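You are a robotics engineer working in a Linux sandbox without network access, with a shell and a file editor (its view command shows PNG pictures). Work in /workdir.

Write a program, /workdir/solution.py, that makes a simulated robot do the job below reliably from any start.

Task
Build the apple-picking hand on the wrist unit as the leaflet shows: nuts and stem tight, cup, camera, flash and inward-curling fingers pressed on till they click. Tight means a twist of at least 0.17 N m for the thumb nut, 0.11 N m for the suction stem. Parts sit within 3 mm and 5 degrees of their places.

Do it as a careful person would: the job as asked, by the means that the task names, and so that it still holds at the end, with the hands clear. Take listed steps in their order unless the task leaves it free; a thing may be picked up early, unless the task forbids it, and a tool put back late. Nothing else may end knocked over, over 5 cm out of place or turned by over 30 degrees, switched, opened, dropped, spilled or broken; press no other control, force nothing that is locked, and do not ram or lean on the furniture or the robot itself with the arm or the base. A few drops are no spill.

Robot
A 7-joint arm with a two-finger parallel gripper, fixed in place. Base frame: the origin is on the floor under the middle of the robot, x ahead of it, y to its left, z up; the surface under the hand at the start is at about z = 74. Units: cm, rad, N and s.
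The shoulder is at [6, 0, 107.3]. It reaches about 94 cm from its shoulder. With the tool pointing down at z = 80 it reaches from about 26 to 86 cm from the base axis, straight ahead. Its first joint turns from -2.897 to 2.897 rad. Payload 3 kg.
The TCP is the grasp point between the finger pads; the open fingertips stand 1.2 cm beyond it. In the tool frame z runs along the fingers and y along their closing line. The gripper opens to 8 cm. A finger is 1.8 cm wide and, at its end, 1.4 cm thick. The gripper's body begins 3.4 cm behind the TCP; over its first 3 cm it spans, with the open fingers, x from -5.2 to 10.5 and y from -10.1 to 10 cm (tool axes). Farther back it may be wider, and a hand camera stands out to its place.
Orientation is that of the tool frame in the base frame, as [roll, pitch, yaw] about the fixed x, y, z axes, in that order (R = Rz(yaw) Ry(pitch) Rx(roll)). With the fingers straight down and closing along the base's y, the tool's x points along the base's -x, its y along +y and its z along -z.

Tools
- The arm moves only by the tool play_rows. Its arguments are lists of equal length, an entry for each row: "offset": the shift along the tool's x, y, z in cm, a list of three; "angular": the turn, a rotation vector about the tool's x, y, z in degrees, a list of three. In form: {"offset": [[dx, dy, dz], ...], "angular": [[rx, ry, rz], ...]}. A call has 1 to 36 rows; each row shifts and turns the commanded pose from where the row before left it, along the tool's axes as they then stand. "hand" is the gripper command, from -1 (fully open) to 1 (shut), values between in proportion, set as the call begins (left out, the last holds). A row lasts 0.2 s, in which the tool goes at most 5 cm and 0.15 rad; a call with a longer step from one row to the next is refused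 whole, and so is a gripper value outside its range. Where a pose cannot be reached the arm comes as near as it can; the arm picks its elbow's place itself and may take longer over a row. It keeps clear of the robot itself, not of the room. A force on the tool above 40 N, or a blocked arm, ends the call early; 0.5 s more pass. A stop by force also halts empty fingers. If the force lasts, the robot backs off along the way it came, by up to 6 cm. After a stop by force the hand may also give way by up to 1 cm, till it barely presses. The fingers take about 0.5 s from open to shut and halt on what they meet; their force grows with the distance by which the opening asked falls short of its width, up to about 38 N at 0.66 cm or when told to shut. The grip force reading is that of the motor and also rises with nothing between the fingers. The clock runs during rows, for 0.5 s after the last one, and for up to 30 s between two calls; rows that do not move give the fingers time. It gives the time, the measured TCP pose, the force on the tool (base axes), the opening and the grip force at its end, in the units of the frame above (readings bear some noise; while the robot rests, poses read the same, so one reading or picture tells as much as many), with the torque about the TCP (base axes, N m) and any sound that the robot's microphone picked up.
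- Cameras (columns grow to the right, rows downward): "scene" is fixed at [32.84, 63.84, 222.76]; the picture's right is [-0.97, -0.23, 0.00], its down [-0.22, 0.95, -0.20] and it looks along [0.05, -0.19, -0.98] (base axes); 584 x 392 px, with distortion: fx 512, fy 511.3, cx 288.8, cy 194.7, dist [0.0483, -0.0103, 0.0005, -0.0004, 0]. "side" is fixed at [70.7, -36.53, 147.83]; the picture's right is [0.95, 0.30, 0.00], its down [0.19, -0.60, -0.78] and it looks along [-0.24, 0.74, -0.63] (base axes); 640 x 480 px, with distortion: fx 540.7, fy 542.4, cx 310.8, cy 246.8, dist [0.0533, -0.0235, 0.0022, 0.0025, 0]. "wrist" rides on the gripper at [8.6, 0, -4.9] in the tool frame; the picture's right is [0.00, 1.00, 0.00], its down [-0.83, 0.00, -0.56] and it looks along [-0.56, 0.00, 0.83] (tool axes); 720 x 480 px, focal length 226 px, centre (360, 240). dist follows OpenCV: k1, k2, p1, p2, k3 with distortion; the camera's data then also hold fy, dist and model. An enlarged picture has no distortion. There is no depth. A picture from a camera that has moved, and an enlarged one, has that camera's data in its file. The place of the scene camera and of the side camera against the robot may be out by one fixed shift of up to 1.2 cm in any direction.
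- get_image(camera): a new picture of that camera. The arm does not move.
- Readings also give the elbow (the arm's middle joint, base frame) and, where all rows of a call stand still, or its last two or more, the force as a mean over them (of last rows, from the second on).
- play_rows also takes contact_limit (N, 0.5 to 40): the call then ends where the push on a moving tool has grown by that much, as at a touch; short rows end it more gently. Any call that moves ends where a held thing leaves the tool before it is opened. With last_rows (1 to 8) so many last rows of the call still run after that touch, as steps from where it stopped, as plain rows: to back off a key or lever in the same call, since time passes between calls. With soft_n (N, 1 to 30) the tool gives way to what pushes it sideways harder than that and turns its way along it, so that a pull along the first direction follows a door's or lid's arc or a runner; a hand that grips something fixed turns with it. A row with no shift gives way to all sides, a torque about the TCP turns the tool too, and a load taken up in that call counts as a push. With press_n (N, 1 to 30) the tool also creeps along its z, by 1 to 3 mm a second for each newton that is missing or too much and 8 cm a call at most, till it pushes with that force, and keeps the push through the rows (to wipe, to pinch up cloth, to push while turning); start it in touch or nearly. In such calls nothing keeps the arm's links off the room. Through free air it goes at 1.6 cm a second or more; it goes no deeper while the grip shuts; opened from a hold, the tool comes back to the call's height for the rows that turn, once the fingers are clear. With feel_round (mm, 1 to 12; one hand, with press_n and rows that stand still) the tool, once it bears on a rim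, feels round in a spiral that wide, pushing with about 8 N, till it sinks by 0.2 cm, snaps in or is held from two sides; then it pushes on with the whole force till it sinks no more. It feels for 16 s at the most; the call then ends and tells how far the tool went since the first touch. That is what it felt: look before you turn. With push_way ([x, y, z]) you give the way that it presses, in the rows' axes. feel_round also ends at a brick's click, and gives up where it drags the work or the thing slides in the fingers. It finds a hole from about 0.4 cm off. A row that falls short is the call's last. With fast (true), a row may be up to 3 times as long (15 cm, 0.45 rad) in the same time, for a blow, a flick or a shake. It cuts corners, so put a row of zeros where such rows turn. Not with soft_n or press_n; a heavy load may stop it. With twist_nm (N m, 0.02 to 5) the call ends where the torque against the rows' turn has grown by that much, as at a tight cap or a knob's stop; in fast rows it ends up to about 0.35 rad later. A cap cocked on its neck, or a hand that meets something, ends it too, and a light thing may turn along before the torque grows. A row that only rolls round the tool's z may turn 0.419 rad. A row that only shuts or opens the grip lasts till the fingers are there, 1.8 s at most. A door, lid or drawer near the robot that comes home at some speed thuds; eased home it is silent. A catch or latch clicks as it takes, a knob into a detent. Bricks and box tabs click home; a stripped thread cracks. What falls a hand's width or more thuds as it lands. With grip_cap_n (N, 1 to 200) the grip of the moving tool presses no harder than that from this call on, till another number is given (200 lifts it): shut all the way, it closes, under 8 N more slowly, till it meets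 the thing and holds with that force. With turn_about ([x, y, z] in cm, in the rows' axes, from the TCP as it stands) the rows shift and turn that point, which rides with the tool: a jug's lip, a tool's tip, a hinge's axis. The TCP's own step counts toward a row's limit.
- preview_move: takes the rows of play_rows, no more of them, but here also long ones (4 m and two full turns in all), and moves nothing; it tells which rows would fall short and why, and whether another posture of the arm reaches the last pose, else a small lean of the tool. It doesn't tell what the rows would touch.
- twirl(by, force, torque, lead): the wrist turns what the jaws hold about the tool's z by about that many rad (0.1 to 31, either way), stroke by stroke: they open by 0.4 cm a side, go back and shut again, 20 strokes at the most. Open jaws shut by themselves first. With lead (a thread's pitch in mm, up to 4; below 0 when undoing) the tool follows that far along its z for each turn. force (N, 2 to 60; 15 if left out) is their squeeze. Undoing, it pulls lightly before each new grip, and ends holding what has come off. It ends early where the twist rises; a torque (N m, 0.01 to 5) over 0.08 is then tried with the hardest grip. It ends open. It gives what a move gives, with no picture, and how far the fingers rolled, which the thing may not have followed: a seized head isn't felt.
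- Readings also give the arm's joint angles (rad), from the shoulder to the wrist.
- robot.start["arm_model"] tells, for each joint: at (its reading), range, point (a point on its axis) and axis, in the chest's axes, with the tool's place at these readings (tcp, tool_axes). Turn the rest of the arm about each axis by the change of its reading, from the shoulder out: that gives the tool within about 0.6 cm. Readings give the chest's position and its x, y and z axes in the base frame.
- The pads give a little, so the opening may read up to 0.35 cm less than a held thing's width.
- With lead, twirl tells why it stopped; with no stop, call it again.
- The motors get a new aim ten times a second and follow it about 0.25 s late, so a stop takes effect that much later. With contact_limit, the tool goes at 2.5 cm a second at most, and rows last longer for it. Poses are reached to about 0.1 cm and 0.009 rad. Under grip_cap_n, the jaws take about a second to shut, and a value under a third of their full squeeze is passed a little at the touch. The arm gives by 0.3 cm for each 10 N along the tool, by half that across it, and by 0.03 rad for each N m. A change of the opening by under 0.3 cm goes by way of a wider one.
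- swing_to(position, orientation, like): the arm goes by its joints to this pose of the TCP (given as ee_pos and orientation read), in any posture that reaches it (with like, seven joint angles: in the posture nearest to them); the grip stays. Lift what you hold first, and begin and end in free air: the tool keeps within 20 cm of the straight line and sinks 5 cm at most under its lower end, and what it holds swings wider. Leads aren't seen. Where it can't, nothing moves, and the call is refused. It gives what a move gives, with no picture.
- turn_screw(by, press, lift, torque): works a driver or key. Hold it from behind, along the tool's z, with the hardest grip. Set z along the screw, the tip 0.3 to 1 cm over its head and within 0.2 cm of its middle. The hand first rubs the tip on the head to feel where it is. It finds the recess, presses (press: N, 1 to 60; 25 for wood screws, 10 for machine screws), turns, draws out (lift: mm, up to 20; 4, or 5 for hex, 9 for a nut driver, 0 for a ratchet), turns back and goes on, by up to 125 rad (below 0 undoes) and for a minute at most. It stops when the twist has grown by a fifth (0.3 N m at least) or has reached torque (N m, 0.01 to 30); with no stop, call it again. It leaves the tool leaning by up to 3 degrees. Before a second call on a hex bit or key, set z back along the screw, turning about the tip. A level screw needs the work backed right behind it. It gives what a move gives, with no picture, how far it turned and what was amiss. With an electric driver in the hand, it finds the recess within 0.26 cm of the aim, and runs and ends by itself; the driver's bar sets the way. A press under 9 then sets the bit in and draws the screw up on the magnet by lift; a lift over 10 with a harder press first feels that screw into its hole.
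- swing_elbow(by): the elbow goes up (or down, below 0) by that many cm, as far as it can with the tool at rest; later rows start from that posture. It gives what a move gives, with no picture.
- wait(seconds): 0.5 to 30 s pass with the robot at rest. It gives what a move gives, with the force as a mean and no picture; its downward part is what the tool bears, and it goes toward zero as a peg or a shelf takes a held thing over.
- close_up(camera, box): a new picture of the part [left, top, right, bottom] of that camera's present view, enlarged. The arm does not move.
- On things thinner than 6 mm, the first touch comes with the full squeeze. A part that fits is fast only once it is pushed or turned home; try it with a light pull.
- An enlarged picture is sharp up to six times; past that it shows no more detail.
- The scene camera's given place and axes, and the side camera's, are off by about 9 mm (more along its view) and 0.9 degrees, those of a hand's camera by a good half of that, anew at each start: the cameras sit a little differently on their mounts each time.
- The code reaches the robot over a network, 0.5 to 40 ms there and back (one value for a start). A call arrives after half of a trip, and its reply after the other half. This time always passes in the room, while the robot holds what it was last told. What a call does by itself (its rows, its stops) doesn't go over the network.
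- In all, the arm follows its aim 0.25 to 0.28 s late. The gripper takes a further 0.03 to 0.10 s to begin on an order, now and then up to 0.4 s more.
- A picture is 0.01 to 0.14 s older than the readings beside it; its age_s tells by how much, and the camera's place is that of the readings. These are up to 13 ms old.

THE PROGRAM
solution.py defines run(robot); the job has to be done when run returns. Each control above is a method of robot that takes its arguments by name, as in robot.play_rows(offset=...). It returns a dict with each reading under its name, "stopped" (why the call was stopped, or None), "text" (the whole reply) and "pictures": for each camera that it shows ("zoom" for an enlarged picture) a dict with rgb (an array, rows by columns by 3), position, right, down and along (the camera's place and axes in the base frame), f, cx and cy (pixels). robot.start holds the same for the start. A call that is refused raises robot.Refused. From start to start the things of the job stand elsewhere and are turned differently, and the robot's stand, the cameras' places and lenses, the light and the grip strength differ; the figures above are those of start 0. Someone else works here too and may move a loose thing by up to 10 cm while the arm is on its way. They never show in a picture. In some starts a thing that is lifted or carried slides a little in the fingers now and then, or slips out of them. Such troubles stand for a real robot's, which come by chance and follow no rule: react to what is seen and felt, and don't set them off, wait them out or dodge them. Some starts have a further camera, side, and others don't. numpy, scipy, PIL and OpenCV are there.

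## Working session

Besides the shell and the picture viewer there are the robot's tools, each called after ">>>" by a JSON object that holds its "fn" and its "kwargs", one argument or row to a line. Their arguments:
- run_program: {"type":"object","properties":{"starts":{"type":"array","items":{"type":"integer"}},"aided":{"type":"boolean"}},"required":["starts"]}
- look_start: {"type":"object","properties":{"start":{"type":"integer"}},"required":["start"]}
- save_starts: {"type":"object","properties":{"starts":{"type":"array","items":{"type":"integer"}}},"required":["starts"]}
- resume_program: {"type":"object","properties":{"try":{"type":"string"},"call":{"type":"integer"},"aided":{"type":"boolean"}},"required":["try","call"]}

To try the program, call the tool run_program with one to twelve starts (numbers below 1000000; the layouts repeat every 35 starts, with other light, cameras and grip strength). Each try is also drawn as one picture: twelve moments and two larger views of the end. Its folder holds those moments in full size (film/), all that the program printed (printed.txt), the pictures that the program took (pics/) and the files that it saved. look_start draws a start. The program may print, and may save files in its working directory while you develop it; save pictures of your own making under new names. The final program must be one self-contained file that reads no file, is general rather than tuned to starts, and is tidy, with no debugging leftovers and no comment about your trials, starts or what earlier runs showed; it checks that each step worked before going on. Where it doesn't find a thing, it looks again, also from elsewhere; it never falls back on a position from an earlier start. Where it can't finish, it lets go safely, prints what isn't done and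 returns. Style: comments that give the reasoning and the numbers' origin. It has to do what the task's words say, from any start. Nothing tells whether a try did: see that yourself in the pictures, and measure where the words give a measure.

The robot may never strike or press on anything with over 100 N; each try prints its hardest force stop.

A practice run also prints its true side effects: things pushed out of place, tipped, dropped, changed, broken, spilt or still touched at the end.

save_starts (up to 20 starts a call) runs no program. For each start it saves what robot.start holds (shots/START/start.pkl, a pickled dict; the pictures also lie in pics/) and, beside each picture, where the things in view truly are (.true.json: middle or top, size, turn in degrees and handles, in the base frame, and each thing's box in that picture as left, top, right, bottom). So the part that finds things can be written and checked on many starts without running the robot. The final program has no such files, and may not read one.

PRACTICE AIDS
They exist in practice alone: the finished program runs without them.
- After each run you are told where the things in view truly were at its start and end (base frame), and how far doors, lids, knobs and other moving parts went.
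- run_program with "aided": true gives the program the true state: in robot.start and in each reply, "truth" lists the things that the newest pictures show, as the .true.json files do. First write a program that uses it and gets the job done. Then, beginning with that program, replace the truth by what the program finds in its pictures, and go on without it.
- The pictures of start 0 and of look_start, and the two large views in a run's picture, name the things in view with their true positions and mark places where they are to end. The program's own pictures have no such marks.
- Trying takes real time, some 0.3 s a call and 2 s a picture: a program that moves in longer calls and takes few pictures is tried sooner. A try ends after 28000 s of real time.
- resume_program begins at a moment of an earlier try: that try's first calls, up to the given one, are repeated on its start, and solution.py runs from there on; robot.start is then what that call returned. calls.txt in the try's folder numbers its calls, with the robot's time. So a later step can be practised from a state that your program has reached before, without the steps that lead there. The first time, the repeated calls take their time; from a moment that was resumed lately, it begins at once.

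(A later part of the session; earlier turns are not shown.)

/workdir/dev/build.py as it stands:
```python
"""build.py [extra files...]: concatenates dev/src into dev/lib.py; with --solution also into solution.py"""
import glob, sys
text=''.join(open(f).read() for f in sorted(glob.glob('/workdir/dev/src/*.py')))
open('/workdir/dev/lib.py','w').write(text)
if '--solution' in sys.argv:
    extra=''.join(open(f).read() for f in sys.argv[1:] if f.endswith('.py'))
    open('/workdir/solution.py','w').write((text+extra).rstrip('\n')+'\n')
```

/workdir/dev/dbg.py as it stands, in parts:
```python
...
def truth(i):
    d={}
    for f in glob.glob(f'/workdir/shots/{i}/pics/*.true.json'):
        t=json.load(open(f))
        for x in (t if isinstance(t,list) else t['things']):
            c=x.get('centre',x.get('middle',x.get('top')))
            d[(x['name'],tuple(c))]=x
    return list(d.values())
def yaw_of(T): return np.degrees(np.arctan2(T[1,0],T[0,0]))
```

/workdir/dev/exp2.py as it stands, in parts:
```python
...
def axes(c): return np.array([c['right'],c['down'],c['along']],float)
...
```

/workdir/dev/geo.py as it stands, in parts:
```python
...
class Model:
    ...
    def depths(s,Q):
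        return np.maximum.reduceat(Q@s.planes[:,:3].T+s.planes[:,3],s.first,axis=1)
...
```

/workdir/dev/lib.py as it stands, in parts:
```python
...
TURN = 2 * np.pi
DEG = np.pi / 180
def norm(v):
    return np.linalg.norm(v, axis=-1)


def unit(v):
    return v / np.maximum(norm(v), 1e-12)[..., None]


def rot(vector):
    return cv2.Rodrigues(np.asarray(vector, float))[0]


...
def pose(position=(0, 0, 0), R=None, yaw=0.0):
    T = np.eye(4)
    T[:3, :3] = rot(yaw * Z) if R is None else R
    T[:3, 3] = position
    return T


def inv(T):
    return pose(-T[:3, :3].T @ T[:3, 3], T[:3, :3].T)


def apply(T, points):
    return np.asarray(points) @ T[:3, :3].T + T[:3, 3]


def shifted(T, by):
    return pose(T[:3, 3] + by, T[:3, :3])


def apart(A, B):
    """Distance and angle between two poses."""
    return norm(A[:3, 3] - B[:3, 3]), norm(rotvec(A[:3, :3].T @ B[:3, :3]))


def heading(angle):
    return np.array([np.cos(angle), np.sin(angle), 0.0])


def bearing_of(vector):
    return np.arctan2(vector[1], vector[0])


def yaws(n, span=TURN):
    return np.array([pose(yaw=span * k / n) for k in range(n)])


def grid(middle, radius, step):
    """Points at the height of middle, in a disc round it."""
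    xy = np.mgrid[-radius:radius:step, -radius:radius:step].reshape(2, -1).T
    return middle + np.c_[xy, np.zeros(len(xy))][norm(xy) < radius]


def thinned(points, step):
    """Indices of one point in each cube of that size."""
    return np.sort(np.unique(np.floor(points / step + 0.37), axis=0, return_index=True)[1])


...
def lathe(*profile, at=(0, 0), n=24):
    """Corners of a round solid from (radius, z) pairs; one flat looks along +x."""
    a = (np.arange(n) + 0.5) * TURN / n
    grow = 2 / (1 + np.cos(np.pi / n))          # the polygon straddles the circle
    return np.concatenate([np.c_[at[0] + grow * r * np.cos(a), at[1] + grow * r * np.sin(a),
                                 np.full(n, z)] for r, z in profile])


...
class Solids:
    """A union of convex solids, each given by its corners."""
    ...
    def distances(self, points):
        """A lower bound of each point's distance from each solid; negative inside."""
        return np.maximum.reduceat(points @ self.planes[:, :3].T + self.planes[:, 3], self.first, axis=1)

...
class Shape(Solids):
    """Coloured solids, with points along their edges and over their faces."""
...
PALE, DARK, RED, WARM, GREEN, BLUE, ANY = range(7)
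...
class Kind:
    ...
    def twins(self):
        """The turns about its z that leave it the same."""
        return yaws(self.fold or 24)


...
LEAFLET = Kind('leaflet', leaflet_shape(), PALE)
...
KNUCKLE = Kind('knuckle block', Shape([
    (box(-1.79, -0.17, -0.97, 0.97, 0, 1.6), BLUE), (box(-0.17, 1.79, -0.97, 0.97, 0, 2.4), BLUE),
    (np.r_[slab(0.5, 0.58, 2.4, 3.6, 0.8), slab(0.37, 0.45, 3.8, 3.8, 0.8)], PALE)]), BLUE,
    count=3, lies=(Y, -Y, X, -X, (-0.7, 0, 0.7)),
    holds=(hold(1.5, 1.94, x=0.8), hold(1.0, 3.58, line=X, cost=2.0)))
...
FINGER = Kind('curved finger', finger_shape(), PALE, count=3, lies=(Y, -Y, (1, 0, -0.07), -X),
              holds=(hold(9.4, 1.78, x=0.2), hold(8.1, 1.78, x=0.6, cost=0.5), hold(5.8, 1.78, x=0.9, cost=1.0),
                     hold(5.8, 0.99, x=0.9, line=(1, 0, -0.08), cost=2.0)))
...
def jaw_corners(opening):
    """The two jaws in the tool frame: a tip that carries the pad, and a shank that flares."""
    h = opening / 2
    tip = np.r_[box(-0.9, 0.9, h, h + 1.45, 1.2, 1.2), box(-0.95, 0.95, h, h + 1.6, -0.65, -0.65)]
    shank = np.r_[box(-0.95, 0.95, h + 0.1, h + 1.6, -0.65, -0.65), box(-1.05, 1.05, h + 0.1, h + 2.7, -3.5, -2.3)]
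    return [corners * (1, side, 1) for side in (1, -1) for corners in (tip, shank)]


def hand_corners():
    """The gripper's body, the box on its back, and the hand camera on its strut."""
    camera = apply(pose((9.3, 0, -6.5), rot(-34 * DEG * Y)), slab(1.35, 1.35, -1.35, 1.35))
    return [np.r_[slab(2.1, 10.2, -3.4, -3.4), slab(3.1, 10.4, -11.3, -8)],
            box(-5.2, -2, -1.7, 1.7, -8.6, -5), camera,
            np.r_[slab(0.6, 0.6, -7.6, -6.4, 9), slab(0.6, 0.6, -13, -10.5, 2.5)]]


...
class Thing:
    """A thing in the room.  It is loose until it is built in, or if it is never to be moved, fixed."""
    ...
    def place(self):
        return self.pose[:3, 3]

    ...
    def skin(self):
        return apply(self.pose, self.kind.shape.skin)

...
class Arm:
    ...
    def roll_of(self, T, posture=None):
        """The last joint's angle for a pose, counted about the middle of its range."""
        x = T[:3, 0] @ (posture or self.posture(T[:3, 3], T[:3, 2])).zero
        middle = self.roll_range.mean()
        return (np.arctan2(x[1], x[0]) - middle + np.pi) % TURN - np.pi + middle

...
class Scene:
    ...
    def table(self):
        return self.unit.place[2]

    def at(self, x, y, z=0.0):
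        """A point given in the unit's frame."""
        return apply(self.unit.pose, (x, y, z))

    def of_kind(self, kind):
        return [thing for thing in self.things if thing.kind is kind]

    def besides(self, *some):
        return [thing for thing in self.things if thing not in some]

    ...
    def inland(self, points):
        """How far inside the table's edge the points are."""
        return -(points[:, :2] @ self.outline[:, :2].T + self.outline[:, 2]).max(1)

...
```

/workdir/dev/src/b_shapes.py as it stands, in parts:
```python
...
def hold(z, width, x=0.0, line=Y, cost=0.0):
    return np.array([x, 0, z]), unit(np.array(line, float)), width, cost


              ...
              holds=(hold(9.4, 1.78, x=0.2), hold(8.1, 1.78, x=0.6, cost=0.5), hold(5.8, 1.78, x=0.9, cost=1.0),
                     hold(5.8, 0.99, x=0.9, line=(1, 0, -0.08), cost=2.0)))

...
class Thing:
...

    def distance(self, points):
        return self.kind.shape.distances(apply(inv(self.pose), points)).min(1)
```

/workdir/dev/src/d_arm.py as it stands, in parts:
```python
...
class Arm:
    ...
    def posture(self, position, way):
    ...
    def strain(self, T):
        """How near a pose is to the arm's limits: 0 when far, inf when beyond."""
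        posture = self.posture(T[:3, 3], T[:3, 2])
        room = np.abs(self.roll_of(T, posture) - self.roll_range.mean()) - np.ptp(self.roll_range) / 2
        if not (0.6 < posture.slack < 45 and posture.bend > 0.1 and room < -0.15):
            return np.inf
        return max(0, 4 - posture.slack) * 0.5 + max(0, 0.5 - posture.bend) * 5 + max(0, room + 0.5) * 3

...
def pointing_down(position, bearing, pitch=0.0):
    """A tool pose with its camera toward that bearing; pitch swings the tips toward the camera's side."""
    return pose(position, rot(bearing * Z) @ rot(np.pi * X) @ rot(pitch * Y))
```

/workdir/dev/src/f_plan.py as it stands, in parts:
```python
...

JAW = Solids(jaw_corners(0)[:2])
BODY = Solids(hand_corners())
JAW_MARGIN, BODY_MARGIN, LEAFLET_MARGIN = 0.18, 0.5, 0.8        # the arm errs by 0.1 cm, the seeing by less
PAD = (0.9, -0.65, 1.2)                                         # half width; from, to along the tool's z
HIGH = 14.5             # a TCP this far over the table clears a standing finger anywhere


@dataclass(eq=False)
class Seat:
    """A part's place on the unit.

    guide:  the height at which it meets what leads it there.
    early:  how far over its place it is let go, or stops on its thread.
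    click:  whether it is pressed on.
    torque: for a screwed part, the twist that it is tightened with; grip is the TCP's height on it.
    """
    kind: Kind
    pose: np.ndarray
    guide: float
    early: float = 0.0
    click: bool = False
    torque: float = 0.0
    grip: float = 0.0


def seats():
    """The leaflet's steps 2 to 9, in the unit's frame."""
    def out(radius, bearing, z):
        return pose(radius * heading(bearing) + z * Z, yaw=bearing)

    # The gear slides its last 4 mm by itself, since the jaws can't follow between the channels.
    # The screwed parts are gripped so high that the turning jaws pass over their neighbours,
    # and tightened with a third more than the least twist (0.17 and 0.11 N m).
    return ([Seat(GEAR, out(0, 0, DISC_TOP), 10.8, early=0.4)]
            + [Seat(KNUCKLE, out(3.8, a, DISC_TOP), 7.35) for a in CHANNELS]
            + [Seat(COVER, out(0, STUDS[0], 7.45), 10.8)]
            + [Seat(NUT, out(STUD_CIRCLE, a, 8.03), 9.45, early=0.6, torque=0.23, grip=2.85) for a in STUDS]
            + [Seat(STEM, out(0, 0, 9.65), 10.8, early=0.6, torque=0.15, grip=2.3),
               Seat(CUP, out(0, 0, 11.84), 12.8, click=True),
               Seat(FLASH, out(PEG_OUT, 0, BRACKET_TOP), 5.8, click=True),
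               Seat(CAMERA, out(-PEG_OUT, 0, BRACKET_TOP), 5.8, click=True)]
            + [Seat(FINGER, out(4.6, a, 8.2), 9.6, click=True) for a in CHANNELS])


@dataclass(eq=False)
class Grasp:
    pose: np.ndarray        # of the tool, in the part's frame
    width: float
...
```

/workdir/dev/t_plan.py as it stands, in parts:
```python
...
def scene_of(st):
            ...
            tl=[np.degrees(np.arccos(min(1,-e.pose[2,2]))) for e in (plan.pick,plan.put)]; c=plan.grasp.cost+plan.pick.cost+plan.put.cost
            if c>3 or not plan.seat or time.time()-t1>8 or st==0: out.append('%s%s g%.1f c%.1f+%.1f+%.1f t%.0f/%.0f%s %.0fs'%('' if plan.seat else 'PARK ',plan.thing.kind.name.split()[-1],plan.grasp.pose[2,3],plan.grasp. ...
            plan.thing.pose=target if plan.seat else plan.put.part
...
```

```bash
cd /workdir && python3 - <<'EOF'
import re
s=open('dev/src/f_plan.py').read()
head=s[:s.index('@dataclass(eq=False)\nclass Grasp')]
head=head.replace('''JAW = Solids(jaw_corners(0)[:2])
BODY = Solids(hand_corners())
JAW_MARGIN, BODY_MARGIN, LEAFLET_MARGIN = 0.18, 0.5, 0.8        # the arm errs by 0.1 cm, the seeing by less
PAD = (0.9, -0.65, 1.2)                                         # half width; from, to along the tool's z
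HIGH = 14.5             # a TCP this far over the table clears a standing finger anywhere
''','''# The arm errs by 0.1 cm and the seeing by less; the body and the leaflet are modelled more roughly.
HAND_MARGINS, LEAFLET_MARGIN = np.repeat((0.18, 0.5), 4), 0.8   # for the jaws' and the body's solids
PAD = (0.9, -0.65, 1.2)                                         # half width; from, to along the tool's z
TALLEST = 11.0                                                  # a standing finger
''')
body='''@dataclass(eq=False)
class Grasp:
    pose: np.ndarray        # of the tool, in the part's frame
    width: float
    cost: float = 0.0


@functools.cache
def grasps(kind):
    """All grasps at a kind's holds: from every side round the closing line, at several depths."""
    surface, found = np.r_[kind.shape.edge, kind.shape.face], []
    for middle, line, width, cost in kind.holds:
        for y, pitch, back in itertools.product((line, -line)[:2 if kind.fold else 1],
                                                np.arange(0, 360, 15) * DEG, np.arange(0, 1.6, 0.3)):
            z = rot(pitch * y) @ unit(y[2] * y - Z)
            T = pose(middle - back * z, np.c_[np.cross(y, z), y, z])
            p = apply(inv(T), surface)
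            p = p[(np.abs(p[:, 0]) < PAD[0]) & (p[:, 2] > PAD[1]) & (p[:, 2] < PAD[2])]
            touched = [p[side * p[:, 1] > width / 2 - 0.07] for side in (1, -1)]
            if min(map(len, touched)) < 3:
                continue
            # A firm grasp touches along some length, and not just with the pads' very ends.
            span = min(norm(np.ptp(t[:, ::2], axis=0)) for t in touched)
            depth = min(PAD[2] - t[:, 2].min() for t in touched)
            if span > 0.55 and depth > 0.4:
                found.append(Grasp(T, width, cost + 0.3 * back + 1.5 * max(0, 1.2 - span) + 2 * max(0, 1.1 - depth)))
    return found


@functools.cache
def hand_skin(opening):
    return Shape([(corners, ANY) for corners in jaw_corners(opening) + hand_corners()], step=0.5).skin


@functools.lru_cache(2000)
def swept_hand(narrowest, widest, sweep):
    """The space that the hand takes with its jaws between two openings, moving by sweep in its own axes."""
    solids = [np.r_[a, b] for a, b in zip(jaw_corners(narrowest), jaw_corners(widest))] + hand_corners()
    return Solids([np.r_[corners, corners + sweep] for corners in solids])


def legs(way):
    """Start and run of each leg of a way out, which leads through its offsets and then straight up."""
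    corners = [np.zeros(3), *way, way[-1] + 15 * Z]
    return [(a, b - a) for a, b in zip(corners, corners[1:])]


def link_balls(T, posture):
    """Balls (middles, radii) that cover the wrist and the forearm."""
    ends = [apply(T, -15 * Z), posture.hub, apply(T, -26 * Z), (posture.hub + posture.wrist) / 2]
    forearm = [posture.wrist + (posture.elbow - posture.wrist) * t for t in (0, 0.15, 0.3, 0.45, 0.6)]
    return np.array(ends + forearm), np.array([5.5, 6, 6, 6.5] + [7.5] * 5)


def lean_of(tools):
    """How far tool poses are from pointing straight down."""
    return np.arccos(np.clip(-tools[..., 2, 2], -1, 1))


def lean_cost(lean):
    return 3 * lean + 0.7 * (lean > 0.1)


class Obstacles:
    """The skins of some things near a place, and the table."""

    def __init__(self, things, near, table=-np.inf):
        points = np.concatenate([np.c_[thing.skin, np.full(len(thing.skin), LEAFLET_MARGIN * (thing.kind is LEAFLET))]
                                 for thing in things] + [np.zeros((0, 4))])
        close = norm((points[:, :3] - near)[:, :2]) < 24
        self.points, self.margins = points[close, :3], points[close, 3]
        self.coarse = points[thinned(points[:, :3], 2.0), :3]
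        self.table = table

    def _gap(self, solids, T, margins=0.0):
        corners = apply(T, solids.corners)
        i = np.flatnonzero(self.points[:, 2] > corners[:, 2].min() - 1)
        p = apply(inv(T), self.points[i])
        near = ((p > solids.corners.min(0) - 1.5) & (p < solids.corners.max(0) + 1.5)).all(1)
        return (solids.distances(p[near]) - margins - self.margins[i[near], None]).min(initial=1.0)

    def hand_gap(self, T, narrowest, widest, way):
        """The room that is left round the hand on that way out, beyond its margins."""
        hand = swept_hand(narrowest, widest, (0, 0, 0))
        gap = min(apply(T, hull.points)[:, 2].min() - self.table - margin
                  for hull, margin in zip(hand.hulls, HAND_MARGINS))
        for start, run in legs(way):
            if gap > 0:
                hand = swept_hand(narrowest, widest, tuple(np.round(run @ T[:3, :3], 1)))
                gap = min(gap, self._gap(hand, shifted(T, start), HAND_MARGINS))
        return gap

    def lets_out(self, thing, way):
        """Whether a part gets out that way, coming no nearer to anything than it is."""
        shape, T = thing.kind.shape, thing.pose
        least = min(0.15, self._gap(shape, T) - 0.08)
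        return all(self._gap(Solids([np.r_[hull.points, hull.points + run @ T[:3, :3]] for hull in shape.hulls]),
                             shifted(T, start)) > least for start, run in legs(way))

    def links_clear(self, T, posture):
        middles, radii = link_balls(T, posture)
        high = self.coarse[self.coarse[:, 2] > (middles[:, 2] - radii).min() - 1]
        return (middles[:, 2] - radii > self.table + 0.5).all() and (norm(high[:, None] - middles) > radii + 1).all()

    def hides(self, point, eye):
        to_eye, p = eye - point, self.points - point
        share = np.clip(p @ to_eye / (to_eye @ to_eye), 0, 1)
        return (norm(p - share[:, None] * to_eye) < 0.4).any()


@dataclass
class End:
    """The hand at one end of a transfer, and the ways out for the open and for the laden hand."""
    pose: np.ndarray
    part: np.ndarray
    opening: float
    way_open: list
    way_laden: list
    cost: float


@dataclass
class Transfer:
    thing: Thing
    grasp: Grasp
    pick: End
    put: End
    seat: Seat = None       # None where the part is only set down elsewhere


@dataclass
class Site:
    """Where a part is picked or put: its poses that serve alike, what is round it, its own ways out."""
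    kind: Kind
    poses: np.ndarray
    around: Obstacles
    ways: list
    lean: float
    picking: bool


class Planner:
    """Chooses grasps and ways that keep the hand, the wrist and the part off everything else."""

    def __init__(self, scene, arm):
        self.scene, self.arm = scene, arm
        self.shunned = []   # tool poses that have gone wrong

    def _end(self, site, part, grasp):
        """The hand on the part in that pose, if there is room for it."""
        T, around = part @ grasp.pose, site.around
        back = -T[:3, 2]
        ways = [[4 * Z]] if back[2] > 0.99 else [[4 * back], [4 * Z], [4 * unit(back * (1, 1, 0))]]
        laden = next((way for way in site.ways if around.hand_gap(T, grasp.width, grasp.width, way) > 0), None)
        if laden is None or not around.links_clear(T, self.arm.posture(T[:3, 3], T[:3, 2])):
            return None
        thing = Thing(site.kind, part)
        itself = Obstacles([thing], thing.place)
        cost = (len(laden) > 1) + (site.picking and around.hides(thing.middle, apply(T, (8.6, 0, -9))))
        best = None
        for spare, way in itertools.product((1.6, 0.8) if site.picking else (0.8,), ways):
            opening = min(grasp.width + spare, 8.0)
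            gap = around.hand_gap(T, opening, opening, way)
            end = End(T, part, opening, way, laden, cost + 3 * max(0, 0.4 - gap) + 0.5 * (site.picking and spare < 1))
            if gap > 0 and (best is None or end.cost < best.cost - 0.1) and itself.hand_gap(T, opening, opening, way) > 0:
                best = end
        return best

    def _best_end(self, site, grasp, bound):
        """The cheapest end for a grasp at a site, if one is cheaper than the bound."""
        arm, options = self.arm, []
        for part, lean in zip(site.poses, lean_of(site.poses @ grasp.pose)):
            T = part @ grasp.pose
            if lean < site.lean and apply(T, np.concatenate(hand_corners()))[:, 2].min() > self.scene.table:
                shunned = sum(d < 1.5 and a < 0.5 for d, a in (apart(T, bad) for bad in self.shunned))
                options.append((lean_cost(lean) + arm.strain(T) + 3 * shunned, part))
        best = None
        for cost, part in sorted(options, key=lambda option: option[0]):
            if cost > bound - 0.3 * bool(best):
                break
            end = self._end(site, part, grasp)
            if end and cost + end.cost < bound:
                best, end.cost = end, cost + end.cost
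                bound = end.cost
        return best

    def transfer(self, thing, goals, seat=None, lean=62 * DEG, ignoring=(), held=None):
        """The cheapest way to bring a thing to one of those poses, or None.  Held is a grasp in use."""
        scene, up = self.scene, [4 * Z]
        others, goal = scene.besides(thing, *ignoring), Thing(thing.kind, goals[0])
        # On the unit the part is meant to touch what is built; only loose things hinder it there.
        if not Obstacles([t for t in others if t.loose or not seat], goal.place).lets_out(goal, up):
            return None
        put_site = Site(thing.kind, goals, Obstacles(others, goal.place, scene.table), [up], lean, False)
        pick_site = Site(thing.kind, thing.pose @ thing.kind.twins(), Obstacles(others, thing.place, scene.table),
                         [up], 62 * DEG, True)
        if not held and not pick_site.around.lets_out(thing, up):   # first out sideways from under a bracket
            outward = bearing_of(thing.place - scene.unit.place)
            slides = [[0.3 * Z, 0.3 * Z + 4 * heading(outward + a * DEG)] for a in (0, 30, -30, 60, -60, 90, -90)]
            pick_site.ways = [way for way in slides if pick_site.around.lets_out(thing, way)][:3]

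        sites = (put_site,) if held else (put_site, pick_site)
        ranked = []
        for grasp in [held] if held else grasps(thing.kind):
            leans = [lean_of(site.poses @ grasp.pose).min() for site in sites]
            if all(least < site.lean for least, site in zip(leans, sites)):
                ranked.append((grasp.cost + sum(map(lean_cost, leans)), lean_cost(leans[0]), grasp))
        best, bound, patience = None, 30.0, 8
        for least, least_put, grasp in sorted(ranked, key=lambda entry: entry[0]):
            patience -= bool(best)
            if least > bound - 0.3 or patience < 0:
                break
            pick = None if held else self._best_end(pick_site, grasp, bound - grasp.cost - least_put)
            spent = grasp.cost + (pick.cost if pick else 0)
            put = (held or pick) and self._best_end(put_site, grasp, bound - spent)
            if put:
                best, bound = Transfer(thing, grasp, pick, put, seat), spent + put.cost
        return best

    def free_spots(self, thing):
        """A few spots of bare table in easy reach, far from other things and near to this one."""
        scene = self.scene
        spots = grid(scene.unit.place, 55, 2.0)
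        out = norm((spots - self.arm.shoulder)[:, :2])
        spots = spots[(scene.inland(spots) > 8) & (out > 40) & (out < 70)]
        points = np.concatenate([other.skin[::8, :2] for other in scene.besides(thing)])
        room = np.array([norm(points - spot[:2]).min() for spot in spots])
        worth = np.where(room > 4, np.minimum(room, 14) - 0.08 * norm(spots - thing.place), -np.inf)
        chosen = []
        while len(chosen) < 3 and worth.max(initial=-np.inf) > -np.inf:
            chosen.append(spots[np.argmax(worth)])
            worth[norm(spots - chosen[-1]) < 10] = -np.inf
        return chosen

    def parking(self, thing, downs=(-Z,), **terms):
        """A transfer that sets a thing down on a free spot, with one of those sides down."""
        for spot, down in itertools.product(self.free_spots(thing), downs):
            rest = thing.kind.rest(down)
            rest = shifted(rest, -apply(rest, thing.kind.shape.middle) * (1, 1, 0))
            plan = self.transfer(thing, pose(spot) @ yaws(24) @ rest, **terms)
            if plan:
                return plan
        return None

    def _hinders(self, other, plan):
        """Whether the hand or the part would meet that other thing in a transfer."""
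        for end in (plan.pick, plan.put):
            alone, T = Obstacles([other], end.pose[:3, 3]), end.pose
            if not (alone.links_clear(T, self.arm.posture(T[:3, 3], T[:3, 2]))
                    and alone.hand_gap(T, end.opening, end.opening, end.way_open) > 0
                    and alone.hand_gap(T, plan.grasp.width, plan.grasp.width, end.way_laden) > 0
                    and alone.lets_out(Thing(plan.thing.kind, end.part), end.way_laden)):
                return True
        return False

    def _or_clearing(self, attempt, waiting):
        """The attempt's transfer; or, if loose parts stand in its way, one that takes one of them away."""
        plan = attempt(())
        loose = [thing for thing in self.scene.besides(*waiting) if thing.loose]
        for some in ([thing for thing in loose if thing.kind is FINGER], loose):
            bold = attempt(some) if plan is None and some and len(waiting) < 3 else None
            for thing in some if bold else ():
                if plan is None and self._hinders(thing, bold):
                    plan = self._clearing(thing, waiting)
        return plan

    def _clearing(self, thing, waiting):
        downs = (-Z,) if thing.upright else (-Z, -thing.pose[2, :3])
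        return self._or_clearing(lambda ignoring: self.parking(thing, downs, ignoring=ignoring), waiting + [thing])

    def next_transfer(self, thing, seat, target):
        """The next move toward seating that thing: the seating itself, or a move that prepares it."""
        if seat.torque:                         # the hand must be free to turn all round the thread
            tools = [pointing_down(apply(target, seat.grip * Z), a) for a in np.arange(24) * TURN / 24]
            for other in self.scene.besides(thing):
                alone = Obstacles([other], target[:3, 3])
                if other.loose and min(alone.hand_gap(T, 2.0, 4.0, [Z]) for T in tools) < 0:
                    return self._clearing(other, [thing])
        goals = shifted(target, seat.early * Z) @ thing.kind.twins()
        # A part that can't go on as it is gripped is stood up on the table first;
        # one on its head comes upright by way of its side.
        sides = [down for down in thing.kind.lies if abs(down[2]) < 0.5 and thing.pose[2, 2] < -0.3]
        attempts = (lambda ignoring: self.transfer(thing, goals, seat, 32 * DEG, ignoring),
                    lambda ignoring: self.parking(thing, ignoring=ignoring),
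                    lambda ignoring: self.transfer(thing, goals, seat, ignoring=ignoring),
                    lambda ignoring: self.parking(thing, sides, ignoring=ignoring))
        for attempt in attempts:
            plan = self._or_clearing(attempt, [thing])
            if plan:
                return plan
        return None

    def safe_heights(self, path, opening, held=None, in_hand=None):
        """For each pose of a path, a height of the TCP at which all passes 1.5 cm over everything."""
        scene, cell, half = self.scene, 0.5, 200
        origin = scene.unit.place[:2] - half * cell

        def cells(points):
            return tuple(np.clip((points[:, :2] - origin) / cell, 0, 2 * half - 1).astype(int).T)

        # The floor of this map lies over any part, since one may have been moved unseen.
        tops = np.full((2 * half, 2 * half), scene.table + TALLEST, np.float32)
        for thing in scene.besides(held):
            np.maximum.at(tops, cells(thing.skin), thing.skin[:, 2])
        tops = cv2.dilate(tops, cv2.getStructuringElement(cv2.MORPH_ELLIPSE, (11, 11))) + 1.5
        carried = np.r_[hand_skin(round(opening * 2) / 2), apply(in_hand, held.kind.shape.skin) if held else [Z]]
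        underside = np.r_[lathe((0.9, -0.45), (0.5, -0.9), n=12), [-Z]]
        heights = []
        for T in path:
            middles, radii = link_balls(T, self.arm.posture(T[:3, 3], T[:3, 2]))
            points = np.r_[apply(T, carried), (middles[:, None] + radii[:, None, None] * underside).reshape(-1, 3)]
            heights.append(T[2, 3] + (tops[cells(points)] - points[:, 2]).max())
        return np.array(heights)


'''
open('dev/src/f_plan.py','w').write(head+body)
s=open('dev/src/d_arm.py').read()
s=s.replace("return max(0, 4 - posture.slack) * 0.5 + max(0, 0.5 - posture.bend) * 5 + max(0, room + 0.5) * 3",
"return (0.5 * max(0, 4 - posture.slack) + 5 * max(0, 0.5 - posture.bend)\n                + 3 * max(0, room + 0.5) + 0.1 * (room + np.pi))")
s=s.replace('"""How near a pose is to the arm\'s limits: 0 when far, inf when beyond."""','"""How near a pose is to the arm\'s limits: about 0 when far, inf when beyond."""')
open('dev/src/d_arm.py','w').write(s)
EOF
export OMP_NUM_THREADS=1 OPENBLAS_NUM_THREADS=1 && python3 dev/build.py && (PYTHONPATH=dev:$PYTHONPATH timeout 280 python3 -m cProfile -o /tmp/p.prof dev/t_plan.py 0 6; python3 -c "
import pstats; pstats.Stats('/tmp/p.prof').sort_stats('cumtime').print_stats(22)" | cut -c1-130 | tail -24)
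```

```text
0 40s gear g2.0 c1.3+1.7+0.9 t0/0 3s | block g2.7 c0.8+0.1+0.3 t0/0 1s | block g2.7 c0.8+2.1+0.1 t0/0 0s | block g2.7 c0.8+1.4+0.1 t0/0 0s | cover g2.0 c0.2+0.1+0.6 t0/0 2s | nut g2.1 c0.1+0.6+0.1 t0/0 2s | nut g1.8 c0.0+2.8+0.0 t0/0 1s | nut g2.4 c0.2+2.7+1.8 t15/15 2s | PARK finger g9.4 c0.0+0.3+0.0 t0/0 10s | stem g2.1 c0.3+1.7+1.6 t15/15 3s | cup g2.4 c0.1+0.0+0.0 t0/0 1s | head g2.3 c0.1+3.5+2.5 t30/30 slide 11s | camera g2.0 c0.0+0.9+1.0 t0/0 1s | finger g9.4 c0.0+0.5+0.1 t0/0 0s | finger g9.4 c0.0+0.0+0.1 t0/0 0s | finger g9.4 c0.0+1.8+1.5 t15/15 1s
6 14s gear g2.0 c1.3+1.3+0.9 t0/0 2s | PARK block g2.4 c3.6+1.6+1.5 t15/15 3s | nut g2.1 c0.1+1.8+1.5 t15/15 1s | nut g2.1 c0.1+1.9+1.5 t15/15 1s | camera g2.3 c0.1+2.4+2.3 t30/30 2s | FAIL curved finger [51.81 16.35 75.04] r=49 u=[28.64  8.81  1.04]
    388/1    0.035    0.000   59.343   59.343 {built-in method builtins.exec}
        1    0.004    0.004   59.343   59.343 dev/t_plan.py:1(<module>)
       32    0.005    0.000   53.979    1.687 /workdir/dev/lib.py:1381(next_transfer)
    37/36    0.001    0.000   52.136    1.448 /workdir/dev/lib.py:1366(_or_clearing)
       41    0.479    0.012   51.795    1.263 /workdir/dev/lib.py:1297(transfer)
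       35    0.001    0.000   49.245    1.407 /workdir/dev/lib.py:1393(<lambda>)
     1271    0.322    0.000   42.315    0.033 /workdir/dev/lib.py:1279(_best_end)
     3284    0.223    0.000   27.265    0.008 /workdir/dev/lib.py:1259(_end)
     8036    0.523    0.000   25.752    0.003 /workdir/dev/lib.py:1192(hand_gap)
    11732    5.513    0.000   21.141    0.002 /workdir/dev/lib.py:1185(_gap)
3365/3364    0.012    0.000   18.230    0.005 {built-in method builtins.next}
     3847    0.023    0.000   18.215    0.005 /workdir/dev/lib.py:1264(<genexpr>)
     6771    2.289    0.000   13.008    0.002 /workdir/dev/lib.py:734(posture)
     6203    0.142    0.000   12.688    0.002 /workdir/dev/lib.py:759(strain)
    11780    4.465    0.000   10.881    0.001 /workdir/dev/lib.py:129(distances)
    11780    6.416    0.001    6.416    0.001 {method 'reduceat' of 'numpy.ufunc' objects}
   444963    5.356    0.000    5.356    0.000 {method 'reduce' of 'numpy.ufunc' objects}
    471/1    0.011    0.000    5.341    5.341 <frozen importlib._bootstrap>:1349(_find_and_load)
    470/1    0.006    0.000    5.341    5.341 <frozen importlib._bootstrap>:1304(_find_and_load_unlocked)
    450/1    0.005    0.000    5.340    5.340 <frozen importlib._bootstrap>:911(_load_unlocked)
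    365/1    0.010    0.000    5.340    5.340 <frozen importlib._bootstrap_external>:1017(exec_module)
```

```bash
cd /workdir && export OMP_NUM_THREADS=1 OPENBLAS_NUM_THREADS=1 && cat > /tmp/t.py <<'EOF'
import sys; sys.path.insert(0,'/workdir/dev')
from t_plan import *
S,arm=scene_of(6); P=Planner(S,arm)
f=[t for t in S.of_kind(FINGER) if not t.upright][0]
print(f.pose, f.corners[:,2].min())
for k,d in enumerate(FINGER.lies): print(d, FINGER.rest(d)[2])
O=Obstacles(S.besides(f),f.place,S.table)
print('lets out',O.lets_out(f,[4*Z]))
for g in grasps(FINGER):
    T=f.pose@g.pose; a,b=lean_of(T),lean_of(g.pose)
    if a<62*DEG and b<62*DEG:
        it=Obstacles([f],f.place); o=g.width+0.8
        print(g.pose[:3,3],'%.0f %.0f c%.1f'%(a/DEG,b/DEG,g.cost),'camz %.1f'%T[2,0],'strain %.1f'%arm.strain(T),'gap %.2f self %.2f'%(O.hand_gap(T,o,o,[-4*T[:3,2]]),it.hand_gap(T,o,o,[-4*T[:3,2]])),O.links_clear(T,arm.posture(T[:3,3],T[:3,2])))
EOF
python3 /tmp/t.py | awk 'NR<12 || /camz 0\./' | head -70
```

```text
[[-0.08 -0.01 -1.   51.81]
 [-1.    0.    0.08 16.35]
 [ 0.    1.   -0.01 75.04]
 [ 0.    0.    0.    1.  ]] 74.02490665532349
[0. 1. 0.] [ 0.   -1.    0.    0.99]
[-0. -1. -0.] [0.   1.   0.   0.99]
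(1, 0, -0.07) [-1.    0.    0.07  0.99]
[-1. -0. -0.] [1.   0.   0.05 0.99]
lets out True
[0.9 0.  5.8] 31 60 c2.0 camz 0.5 strain inf gap -0.69 self -0.18 True
[0.91 0.26 5.95] 31 60 c2.1 camz 0.5 strain inf gap -0.44 self -0.18 True
[0.92 0.52 6.1 ] 31 60 c2.2 camz 0.5 strain inf gap -0.18 self -0.18 True
[0.94 0.78 6.25] 31 60 c2.3 camz 0.5 strain inf gap -1.39 self -0.18 True
[0.95 1.04 6.4 ] 31 60 c2.4 camz 0.5 strain inf gap -1.22 self -0.18 True
[0.96 1.3  6.55] 31 60 c2.5 camz 0.5 strain inf gap -1.16 self -0.18 True
[0.9 0.  5.8] 46 45 c2.0 camz 0.7 strain inf gap -0.69 self -0.45 True
[0.92 0.21 6.01] 46 45 c2.1 camz 0.7 strain inf gap -0.48 self -0.30 True
[0.93 0.42 6.22] 46 45 c2.2 camz 0.7 strain inf gap -0.27 self -0.28 True
[0.95 0.64 6.43] 46 45 c2.3 camz 0.7 strain inf gap -0.06 self -0.28 True
[0.97 0.85 6.65] 46 45 c2.4 camz 0.7 strain inf gap -0.17 self -0.28 True
[0.98 1.06 6.86] 46 45 c2.5 camz 0.7 strain inf gap -0.04 self -0.28 True
[0.9 0.  5.8] 61 30 c2.0 camz 0.9 strain inf gap -1.59 self -1.33 True
[0.92 0.15 6.06] 61 30 c2.1 camz 0.9 strain inf gap -1.44 self -1.21 True
[0.94 0.3  6.32] 61 30 c2.2 camz 0.9 strain inf gap -1.29 self -1.09 True
[0.96 0.45 6.58] 61 30 c2.3 camz 0.9 strain inf gap -1.14 self -0.89 True
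[0.98 0.6  6.84] 61 30 c2.4 camz 0.9 strain inf gap -1.00 self -0.59 True
[1.   0.75 7.09] 61 30 c2.5 camz 0.9 strain inf gap -0.85 self -0.56 True
```

```bash
cd /workdir && export OMP_NUM_THREADS=1 OPENBLAS_NUM_THREADS=1 && cat > /tmp/t.py <<'EOF'
import sys; sys.path.insert(0,'/workdir/dev')
from t_plan import *
S,arm=scene_of(6); P=Planner(S,arm)
print(arm.robot.start['arm_model']['range'])
sk=FINGER.shape.skin
for g in grasps(FINGER):
    if g.width<1 and g.pose[1,3]>0.5 and 25*DEG<lean_of(g.pose)<62*DEG and g.pose[1,0]>0:
        o=g.width+0.8; H=swept_hand(o,o,(0,0,0)); d=H.distances(apply(inv(g.pose),sk))-HAND_MARGINS
        i,j=np.unravel_index(d.argmin(),d.shape); print(g.pose[:3,3],'%.0f'%(lean_of(g.pose)/DEG),'%.2f'%d.min(),sk[i],j, d.min(0))
EOF
python3 /tmp/t.py
```

```text
[[-2.86234, 2.86234], [-1.72788, 1.72788], [-2.86234, 2.86234], [0.10472, 3.03687], [-2.86234, 2.86234], [-0.57596, 3.12414], [-3.64774, 2.07694]]
[0.92 0.52 6.1 ] 60 -0.09 [0.18 0.78 7.19] 2 [ 0.22  0.32 -0.09 -0.08  0.71  1.88  7.84  8.68]
[0.94 0.78 6.25] 60 -0.18 [0.13 0.85 7.36] 2 [ 0.22  0.32 -0.18 -0.08  0.91  2.18  8.09  8.94]
[0.95 1.04 6.4 ] 60 -0.18 [0.13 0.85 7.36] 2 [ 0.22  0.34 -0.18  0.05  1.13  2.48  8.34  9.19]
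[0.96 1.3  6.55] 60 -0.18 [0.13 0.85 7.36] 2 [ 0.22  0.46 -0.18  0.24  1.33  2.78  8.58  9.45]
[0.95 0.64 6.43] 45 -0.28 [-0.03  0.85  7.93] 3 [ 0.22  0.32 -0.18 -0.28  0.05  1.31  7.68  8.21]
[0.97 0.85 6.65] 45 -0.28 [-0.03  0.85  7.93] 3 [ 0.22  0.32 -0.26 -0.28  0.19  1.61  7.93  8.46]
[0.98 1.06 6.86] 45 -0.28 [0.05 0.85 7.65] 2 [ 0.22  0.37 -0.28 -0.1   0.37  1.91  8.18  8.72]
[0.98 0.6  6.84] 30 -0.59 [-0.2   0.84 10.83] 4 [ 0.22  0.32 -0.28 -0.48 -0.59  1.01  6.79  7.34]
[1.   0.75 7.09] 30 -0.48 [-0.18  0.85  8.51] 3 [ 0.22  0.37 -0.32 -0.48 -0.29  1.31  7.04  7.6 ]
```

```bash
cd /workdir && python3 - <<'EOF'
s=open('dev/src/f_plan.py').read()
s=s.replace('''        for spare, way in itertools.product((1.6, 0.8) if site.picking else (0.8,), ways):
            opening = min(grasp.width + spare, 8.0)
            gap = around.hand_gap(T, opening, opening, way)
            end = End(T, part, opening, way, laden, cost + 3 * max(0, 0.4 - gap) + 0.5 * (site.picking and spare < 1))
            if gap > 0 and (best is None or end.cost < best.cost - 0.1) and itself.hand_gap(T, opening, opening, way) > 0:
                best = end
        return best
''','''        for spare, way in itertools.product((1.6, 0.8), ways):
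            opening = min(grasp.width + spare, 8.0)
            gap = around.hand_gap(T, opening, opening, way)
            end = End(T, part, opening, way, laden, cost + 3 * max(0, 0.4 - gap) + 0.5 * (site.picking and spare < 1))
            if gap > 0 and (not best or end.cost < best.cost - 0.1) and itself.hand_gap(T, opening, opening, way) > 0:
                best = end
        return best
''')
s=s.replace('''        """A transfer that sets a thing down on a free spot, with one of those sides down."""
        for spot, down in itertools.product(self.free_spots(thing), downs):
            rest = thing.kind.rest(down)
            rest = shifted(rest, -apply(rest, thing.kind.shape.middle) * (1, 1, 0))
            plan = self.transfer(thing, pose(spot) @ yaws(24) @ rest, **terms)
''','''        """A transfer that sets a thing down on a free spot, with one of those sides down.

        A lying part is pointed away from the robot, since the wrist can stand it up from there.
        """
        for down, spot in itertools.product(downs, self.free_spots(thing)):
            rest = thing.kind.rest(down)
            goals = pose(spot) @ yaws(24) @ shifted(rest, -apply(rest, thing.kind.shape.middle) * (1, 1, 0))
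            outward = goals[:, :3, 2] @ unit((spot - self.arm.shoulder) * (1, 1, 0))
            plan = self.transfer(thing, goals[outward >= 0.7 * outward.max() - 1e-3], **terms)
''')
s=s.replace('''        downs = (-Z,) if thing.upright else (-Z, -thing.pose[2, :3])
        return self._or_clearing(lambda ignoring: self.parking(thing, downs, ignoring=ignoring), waiting + [thing])
''','''        return self._or_clearing(lambda ignoring: self.parking(thing, [-Z] + thing.sides(), ignoring=ignoring),
                                 waiting + [thing])
''')
s=s.replace('''        # A part that can't go on as it is gripped is stood up on the table first;
        # one on its head comes upright by way of its side.
        sides = [down for down in thing.kind.lies if abs(down[2]) < 0.5 and thing.pose[2, 2] < -0.3]
''','''        # A part that can't go on as it is gripped is stood up on the table first,
        # and one that can't be stood up from where it lies is laid down better.
''')
s=s.replace("self.parking(thing, sides, ignoring=ignoring))","self.parking(thing, thing.sides(), ignoring=ignoring))")
open('dev/src/f_plan.py','w').write(s)
s=open('dev/src/b_shapes.py').read()
s=s.replace("hold(5.8, 0.99, x=0.9, line=(1, 0, -0.08), cost=2.0)","hold(5.0, 0.99, x=0.84, line=(1, 0, -0.08), cost=2.0)")
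s=s.replace('''    def distance(self, points):
        return self.kind''','''    def sides(self):
        """The sides on which a fallen thing may be laid, beginning with the one it lies on."""
        sides = [down for down in self.kind.lies if abs(down[2]) < 0.5 and not self.upright]
        return sorted(sides, key=lambda down: self.pose[2, :3] @ down)

    def distance(self, points):
        return self.kind''')
open('dev/src/b_shapes.py','w').write(s)
s=open('dev/t_plan.py').read()
s=s.replace("if c>3 or not plan.seat or time.time()-t1>8 or st==0:","if c>5 or not plan.seat or time.time()-t1>8:")
open('dev/t_plan.py','w').write(s)
EOF
export OMP_NUM_THREADS=1 OPENBLAS_NUM_THREADS=1 && python3 dev/build.py && (timeout 550 python3 dev/t_plan.py 6 2 3 4 5 7 8 9 10 > /tmp/a.txt 2>&1 & timeout 550 python3 dev/t_plan.py 11 19 16 12 13 14 15 17 18 1 > /tmp/b.txt 2>&1; wait; cat /tmp/a.txt /tmp/b.txt)
```

```text
6 15s PARK block g2.4 c3.6+1.6+1.5 t15/15 3s | PARK finger g5.0 c2.3+1.9+1.7 t1/0 1s | PARK finger g5.8 c2.4+3.8+3.3 t45/45 1s
2 17s FAIL knuckle block [41.73 75.75 74.  ] r=84 u=[-29.04  20.11   0.  ] | PARK finger g5.0 c2.3+0.3+0.9 t1/0 3s | PARK finger g5.6 c2.4+2.6+3.9 t30/60 1s
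3 11s cover g2.5 c0.9+3.9+2.4 t30/30 2s | nut g2.3 c0.2+3.7+2.5 t30/30 1s | head g2.6 c0.2+3.2+1.7 t15/15 3s
4 12s camera g3.3 c0.4+3.5+2.3 t30/30 2s | PARK finger g5.6 c2.3+5.4+3.1 t45/45 4s | PARK finger g5.6 c2.3+5.1+3.2 t45/45 1s
5 6s 
7 8s 
8 15s block g2.7 c0.4+1.7+3.0 t15/15 0s | nut g2.7 c0.4+3.0+1.6 t15/15 2s | PARK camera g3.0 c0.4+3.7+2.3 t30/30 7s | finger g10.3 c0.3+3.3+1.6 t15/15 0s
9 6s camera g2.3 c0.1+3.7+2.3 t30/30 1s
10 6s PARK finger g5.6 c2.3+5.5+3.2 t45/45 2s
11 29s PARK finger g9.4 c0.0+0.1+0.0 t0/0 6s | PARK block g1.9 c2.7+0.6+0.0 t0/0 2s | FAIL curved finger [70.44 29.07 74.49] r=71 u=[19.44 13.05  0.49]
19 11s PARK block g1.9 c2.3+3.2+1.9 t15/15 2s | PARK finger g8.4 c0.7+4.4+3.9 t27/60 1s
16 12s PARK finger g9.4 c0.0+1.4+0.2 t0/0 2s | nut g2.3 c0.2+3.8+2.4 t30/30 1s | PARK camera g2.0 c0.0+0.4+0.0 t0/0 4s
12 7s PARK block g1.9 c2.3+1.8+1.8 t15/15 2s
13 14s head g3.4 c0.7+2.8+1.6 t15/15 3s | PARK camera g2.3 c0.1+2.0+1.6 t15/15 6s | finger g9.9 c0.2+3.2+2.5 t30/30 0s
14 8s PARK finger g9.4 c0.0+0.1+0.0 t0/0 3s
15 15s FAIL knuckle block [90.2 -7.4 74. ] r=85 u=[ 3.89 18.79  0.  ] | nut g2.3 c0.2+4.0+2.4 t30/30 1s | stem g2.0 c0.3+3.6+2.3 t30/30 slide 6s
17 62s PARK block g1.8 c0.1+0.2+0.5 t0/0 10s | PARK cup g2.4 c0.1+0.0+0.0 t0/0 11s | PARK cup g2.4 c0.1+0.0+0.0 t0/0 11s | PARK cup g2.4 c0.1+0.0+0.0 t0/0 11s | PARK cup g2.4 c0.1+0.0+0.0 t0/0 11s | LOOP knuckle block | PARK block g2.2 c2.9+3.3+1.6 t15/15 2s | finger g9.7 c0.1+4.1+2.4 t30/30 1s
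18 15s gear g2.0 c0.9+1.9+2.4 t15/15 1s | nut g2.7 c0.4+3.1+1.6 t15/15 2s | PARK camera g2.0 c0.0+0.2+0.0 t0/0 8s
1 5s block g2.7 c0.4+3.0+2.1 t15/15 1s
```

```bash
cd /workdir && export OMP_NUM_THREADS=1 OPENBLAS_NUM_THREADS=1 && cat > /tmp/t.py <<'EOF'
import sys; sys.path.insert(0,'/workdir/dev')
from t_plan import *
for st in (2,15):
  S,arm=scene_of(st); P=Planner(S,arm)
  f=max(S.of_kind(KNUCKLE),key=lambda t:norm(t.place[:2]-[6,0]))
  L=S.of_kind(LEAFLET)[0]; print('leaflet',apply(inv(S.unit.pose),L.place),yaw_of(L.pose)-yaw_of(S.unit.pose),'knuckle in leaflet frame',apply(inv(L.pose),f.place),yaw_of(f.pose)-yaw_of(L.pose), [ (t['centre'],t['size'],t['yaw']) for t in truth(st) if 'leaf' in t['name']])
  O=Obstacles(S.besides(f),f.place,S.table)
  for g in grasps(KNUCKLE):
    T=f.pose@g.pose; a=lean_of(T)
    if a<62*DEG and 2.2<g.pose[2,3]<2.6:
        o=g.width+0.8; po=arm.posture(T[:3,3],T[:3,2])
        if po.slack>-1: print(g.pose[:3,3],g.width,'%.0f c%.1f'%(a/DEG,g.cost),'slack %.1f bend %.2f roll %.2f'%(po.slack,po.bend,arm.roll_of(T)),'gap %.2f'%(O.hand_gap(T,o,o,[-4*T[:3,2]])),O.links_clear(T,po))
S,arm=scene_of(17)
for t in S.things: print(t.kind.name,apply(inv(S.unit.pose),t.place),'%.0f'%(yaw_of(t.pose)-yaw_of(S.unit.pose)), '%.0f'%norm(t.place[:2]-[6,0]))
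EOF
python3 /tmp/t.py
```

```text
leaflet [ 3.15 22.37  0.  ] 3.9672462838396925 knuckle in leaflet frame [-32.27  -0.03   0.  ] -47.20720869725048 []
[1.03 0.   2.37] 1.94 15 c0.3 slack 1.2 bend 0.79 roll -3.75 gap -0.89 True
[1.25 0.   2.28] 1.94 30 c0.3 slack 3.8 bend 0.43 roll 2.16 gap -1.20 True
[1.4  0.   2.54] 1.94 30 c0.4 slack 4.0 bend 0.42 roll 2.16 gap -1.14 True
[1.65 0.   2.35] 1.94 45 c0.4 slack 4.2 bend 0.33 roll 1.49 gap -1.62 True
[1.86 0.   2.56] 1.94 45 c0.6 slack 4.4 bend 0.33 roll 1.48 gap -1.61 True
[2.1  0.   2.25] 1.94 60 c0.6 slack 4.6 bend 0.47 roll 0.87 gap -0.25 True
[2.1  0.   2.25] 1.94 60 c0.6 slack 4.6 bend 0.47 roll -2.27 gap -4.49 True
[1.65 0.   2.35] 1.94 45 c0.4 slack 4.2 bend 0.33 roll -1.65 gap -1.71 True
[1.86 0.   2.56] 1.94 45 c0.6 slack 4.4 bend 0.33 roll -1.66 gap -1.50 True
[1.25 0.   2.28] 1.94 30 c0.3 slack 3.8 bend 0.43 roll -0.98 gap -1.20 True
[1.4  0.   2.54] 1.94 30 c0.4 slack 4.0 bend 0.42 roll -0.98 gap -1.14 True
[1.03 0.   2.37] 1.94 15 c0.3 slack 1.2 bend 0.79 roll -0.60 gap -0.89 True
[ 0.   -0.75  2.3 ] 3.58 30 c3.2 slack -0.2 bend 1.04 roll -1.69 gap 0.63 True
[ 0.   -0.75  2.3 ] 3.58 30 c3.2 slack -0.2 bend 1.04 roll 1.46 gap 0.41 True
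leaflet [ 5.  22.5  0. ] 0.0 knuckle in leaflet frame [-1.11 -3.71  0.  ] 22.884351972576226 []
[-0.5   0.    2.25] 1.94 60 c0.4 slack -0.4 bend 1.08 roll 1.86 gap -4.49 False
[-0.05  0.    2.35] 1.94 45 c0.4 slack -0.4 bend 1.01 roll 1.65 gap -1.71 False
[-0.26  0.    2.56] 1.94 45 c0.6 slack -0.3 bend 1.02 roll 1.65 gap -1.50 False
[-0.05  0.    2.35] 1.94 45 c0.4 slack -0.4 bend 1.01 roll -1.49 gap -3.60 False
[-0.26  0.    2.56] 1.94 45 c0.6 slack -0.3 bend 1.02 roll -1.50 gap -3.60 False
[-0.5   0.    2.25] 1.94 60 c0.4 slack -0.4 bend 1.08 roll -1.28 gap -0.25 False
[ 0.   -0.39  2.45] 3.58 15 c3.6 slack -0.1 bend 0.96 roll -3.73 gap -3.34 True
[ 0.   -0.75  2.3 ] 3.58 30 c3.2 slack 2.7 bend 0.48 roll 2.19 gap -2.70 False
[ 0.   -0.75  2.3 ] 3.58 30 c3.2 slack 2.7 bend 0.48 roll -0.95 gap -2.70 False
[ 0.   -0.39  2.45] 3.58 15 c3.6 slack -0.1 bend 0.96 roll -0.59 gap -3.34 True
wrist unit [-0. -0.  0.] 0 69
leaflet [ 5.  22.5  0. ] 0 92
drive gear [-29.98  -8.51   0.  ] 181 63
knuckle block [-13.81  13.41   0.  ] -5 82
knuckle block [-13.15  -0.1    0.  ] -40 68
knuckle block [-14.64  -9.14   0.  ] 80 59
three-armed cover [-39.51   1.34   0.  ] 153 75
thumb nut [ 9.64 -6.31  0.  ] 2 65
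thumb nut [27.37 -8.66  0.  ] -101 71
thumb nut [ 32.17 -17.68   0.  ] 81 67
suction stem [-19.2   11.06   0.  ] -57 80
suction cup [-20.89  -4.49   0.  ] 112 65
fruit camera [ -8.68 -14.49   0.  ] -84 54
flash head [ 16.03 -11.53   0.  ] 218 63
curved finger [ 36.3  -12.91   0.  ] -27 73
curved finger [-2.13 13.94  0.  ] 132 83
curved finger [41.05  2.96  0.  ] 214 88
```

```bash
cd /workdir && python3 - <<'EOF'
import cv2,numpy as np
ims=[]
for st in (2,15,17,11):
    im=cv2.imread(f'shots/{st}/pics/000_wrist.png'); ims.append(im)
cv2.imwrite('pics/m1.png',np.vstack([np.hstack(ims[:2]),np.hstack(ims[2:])]))
EOF
```

```text
(no output)
```

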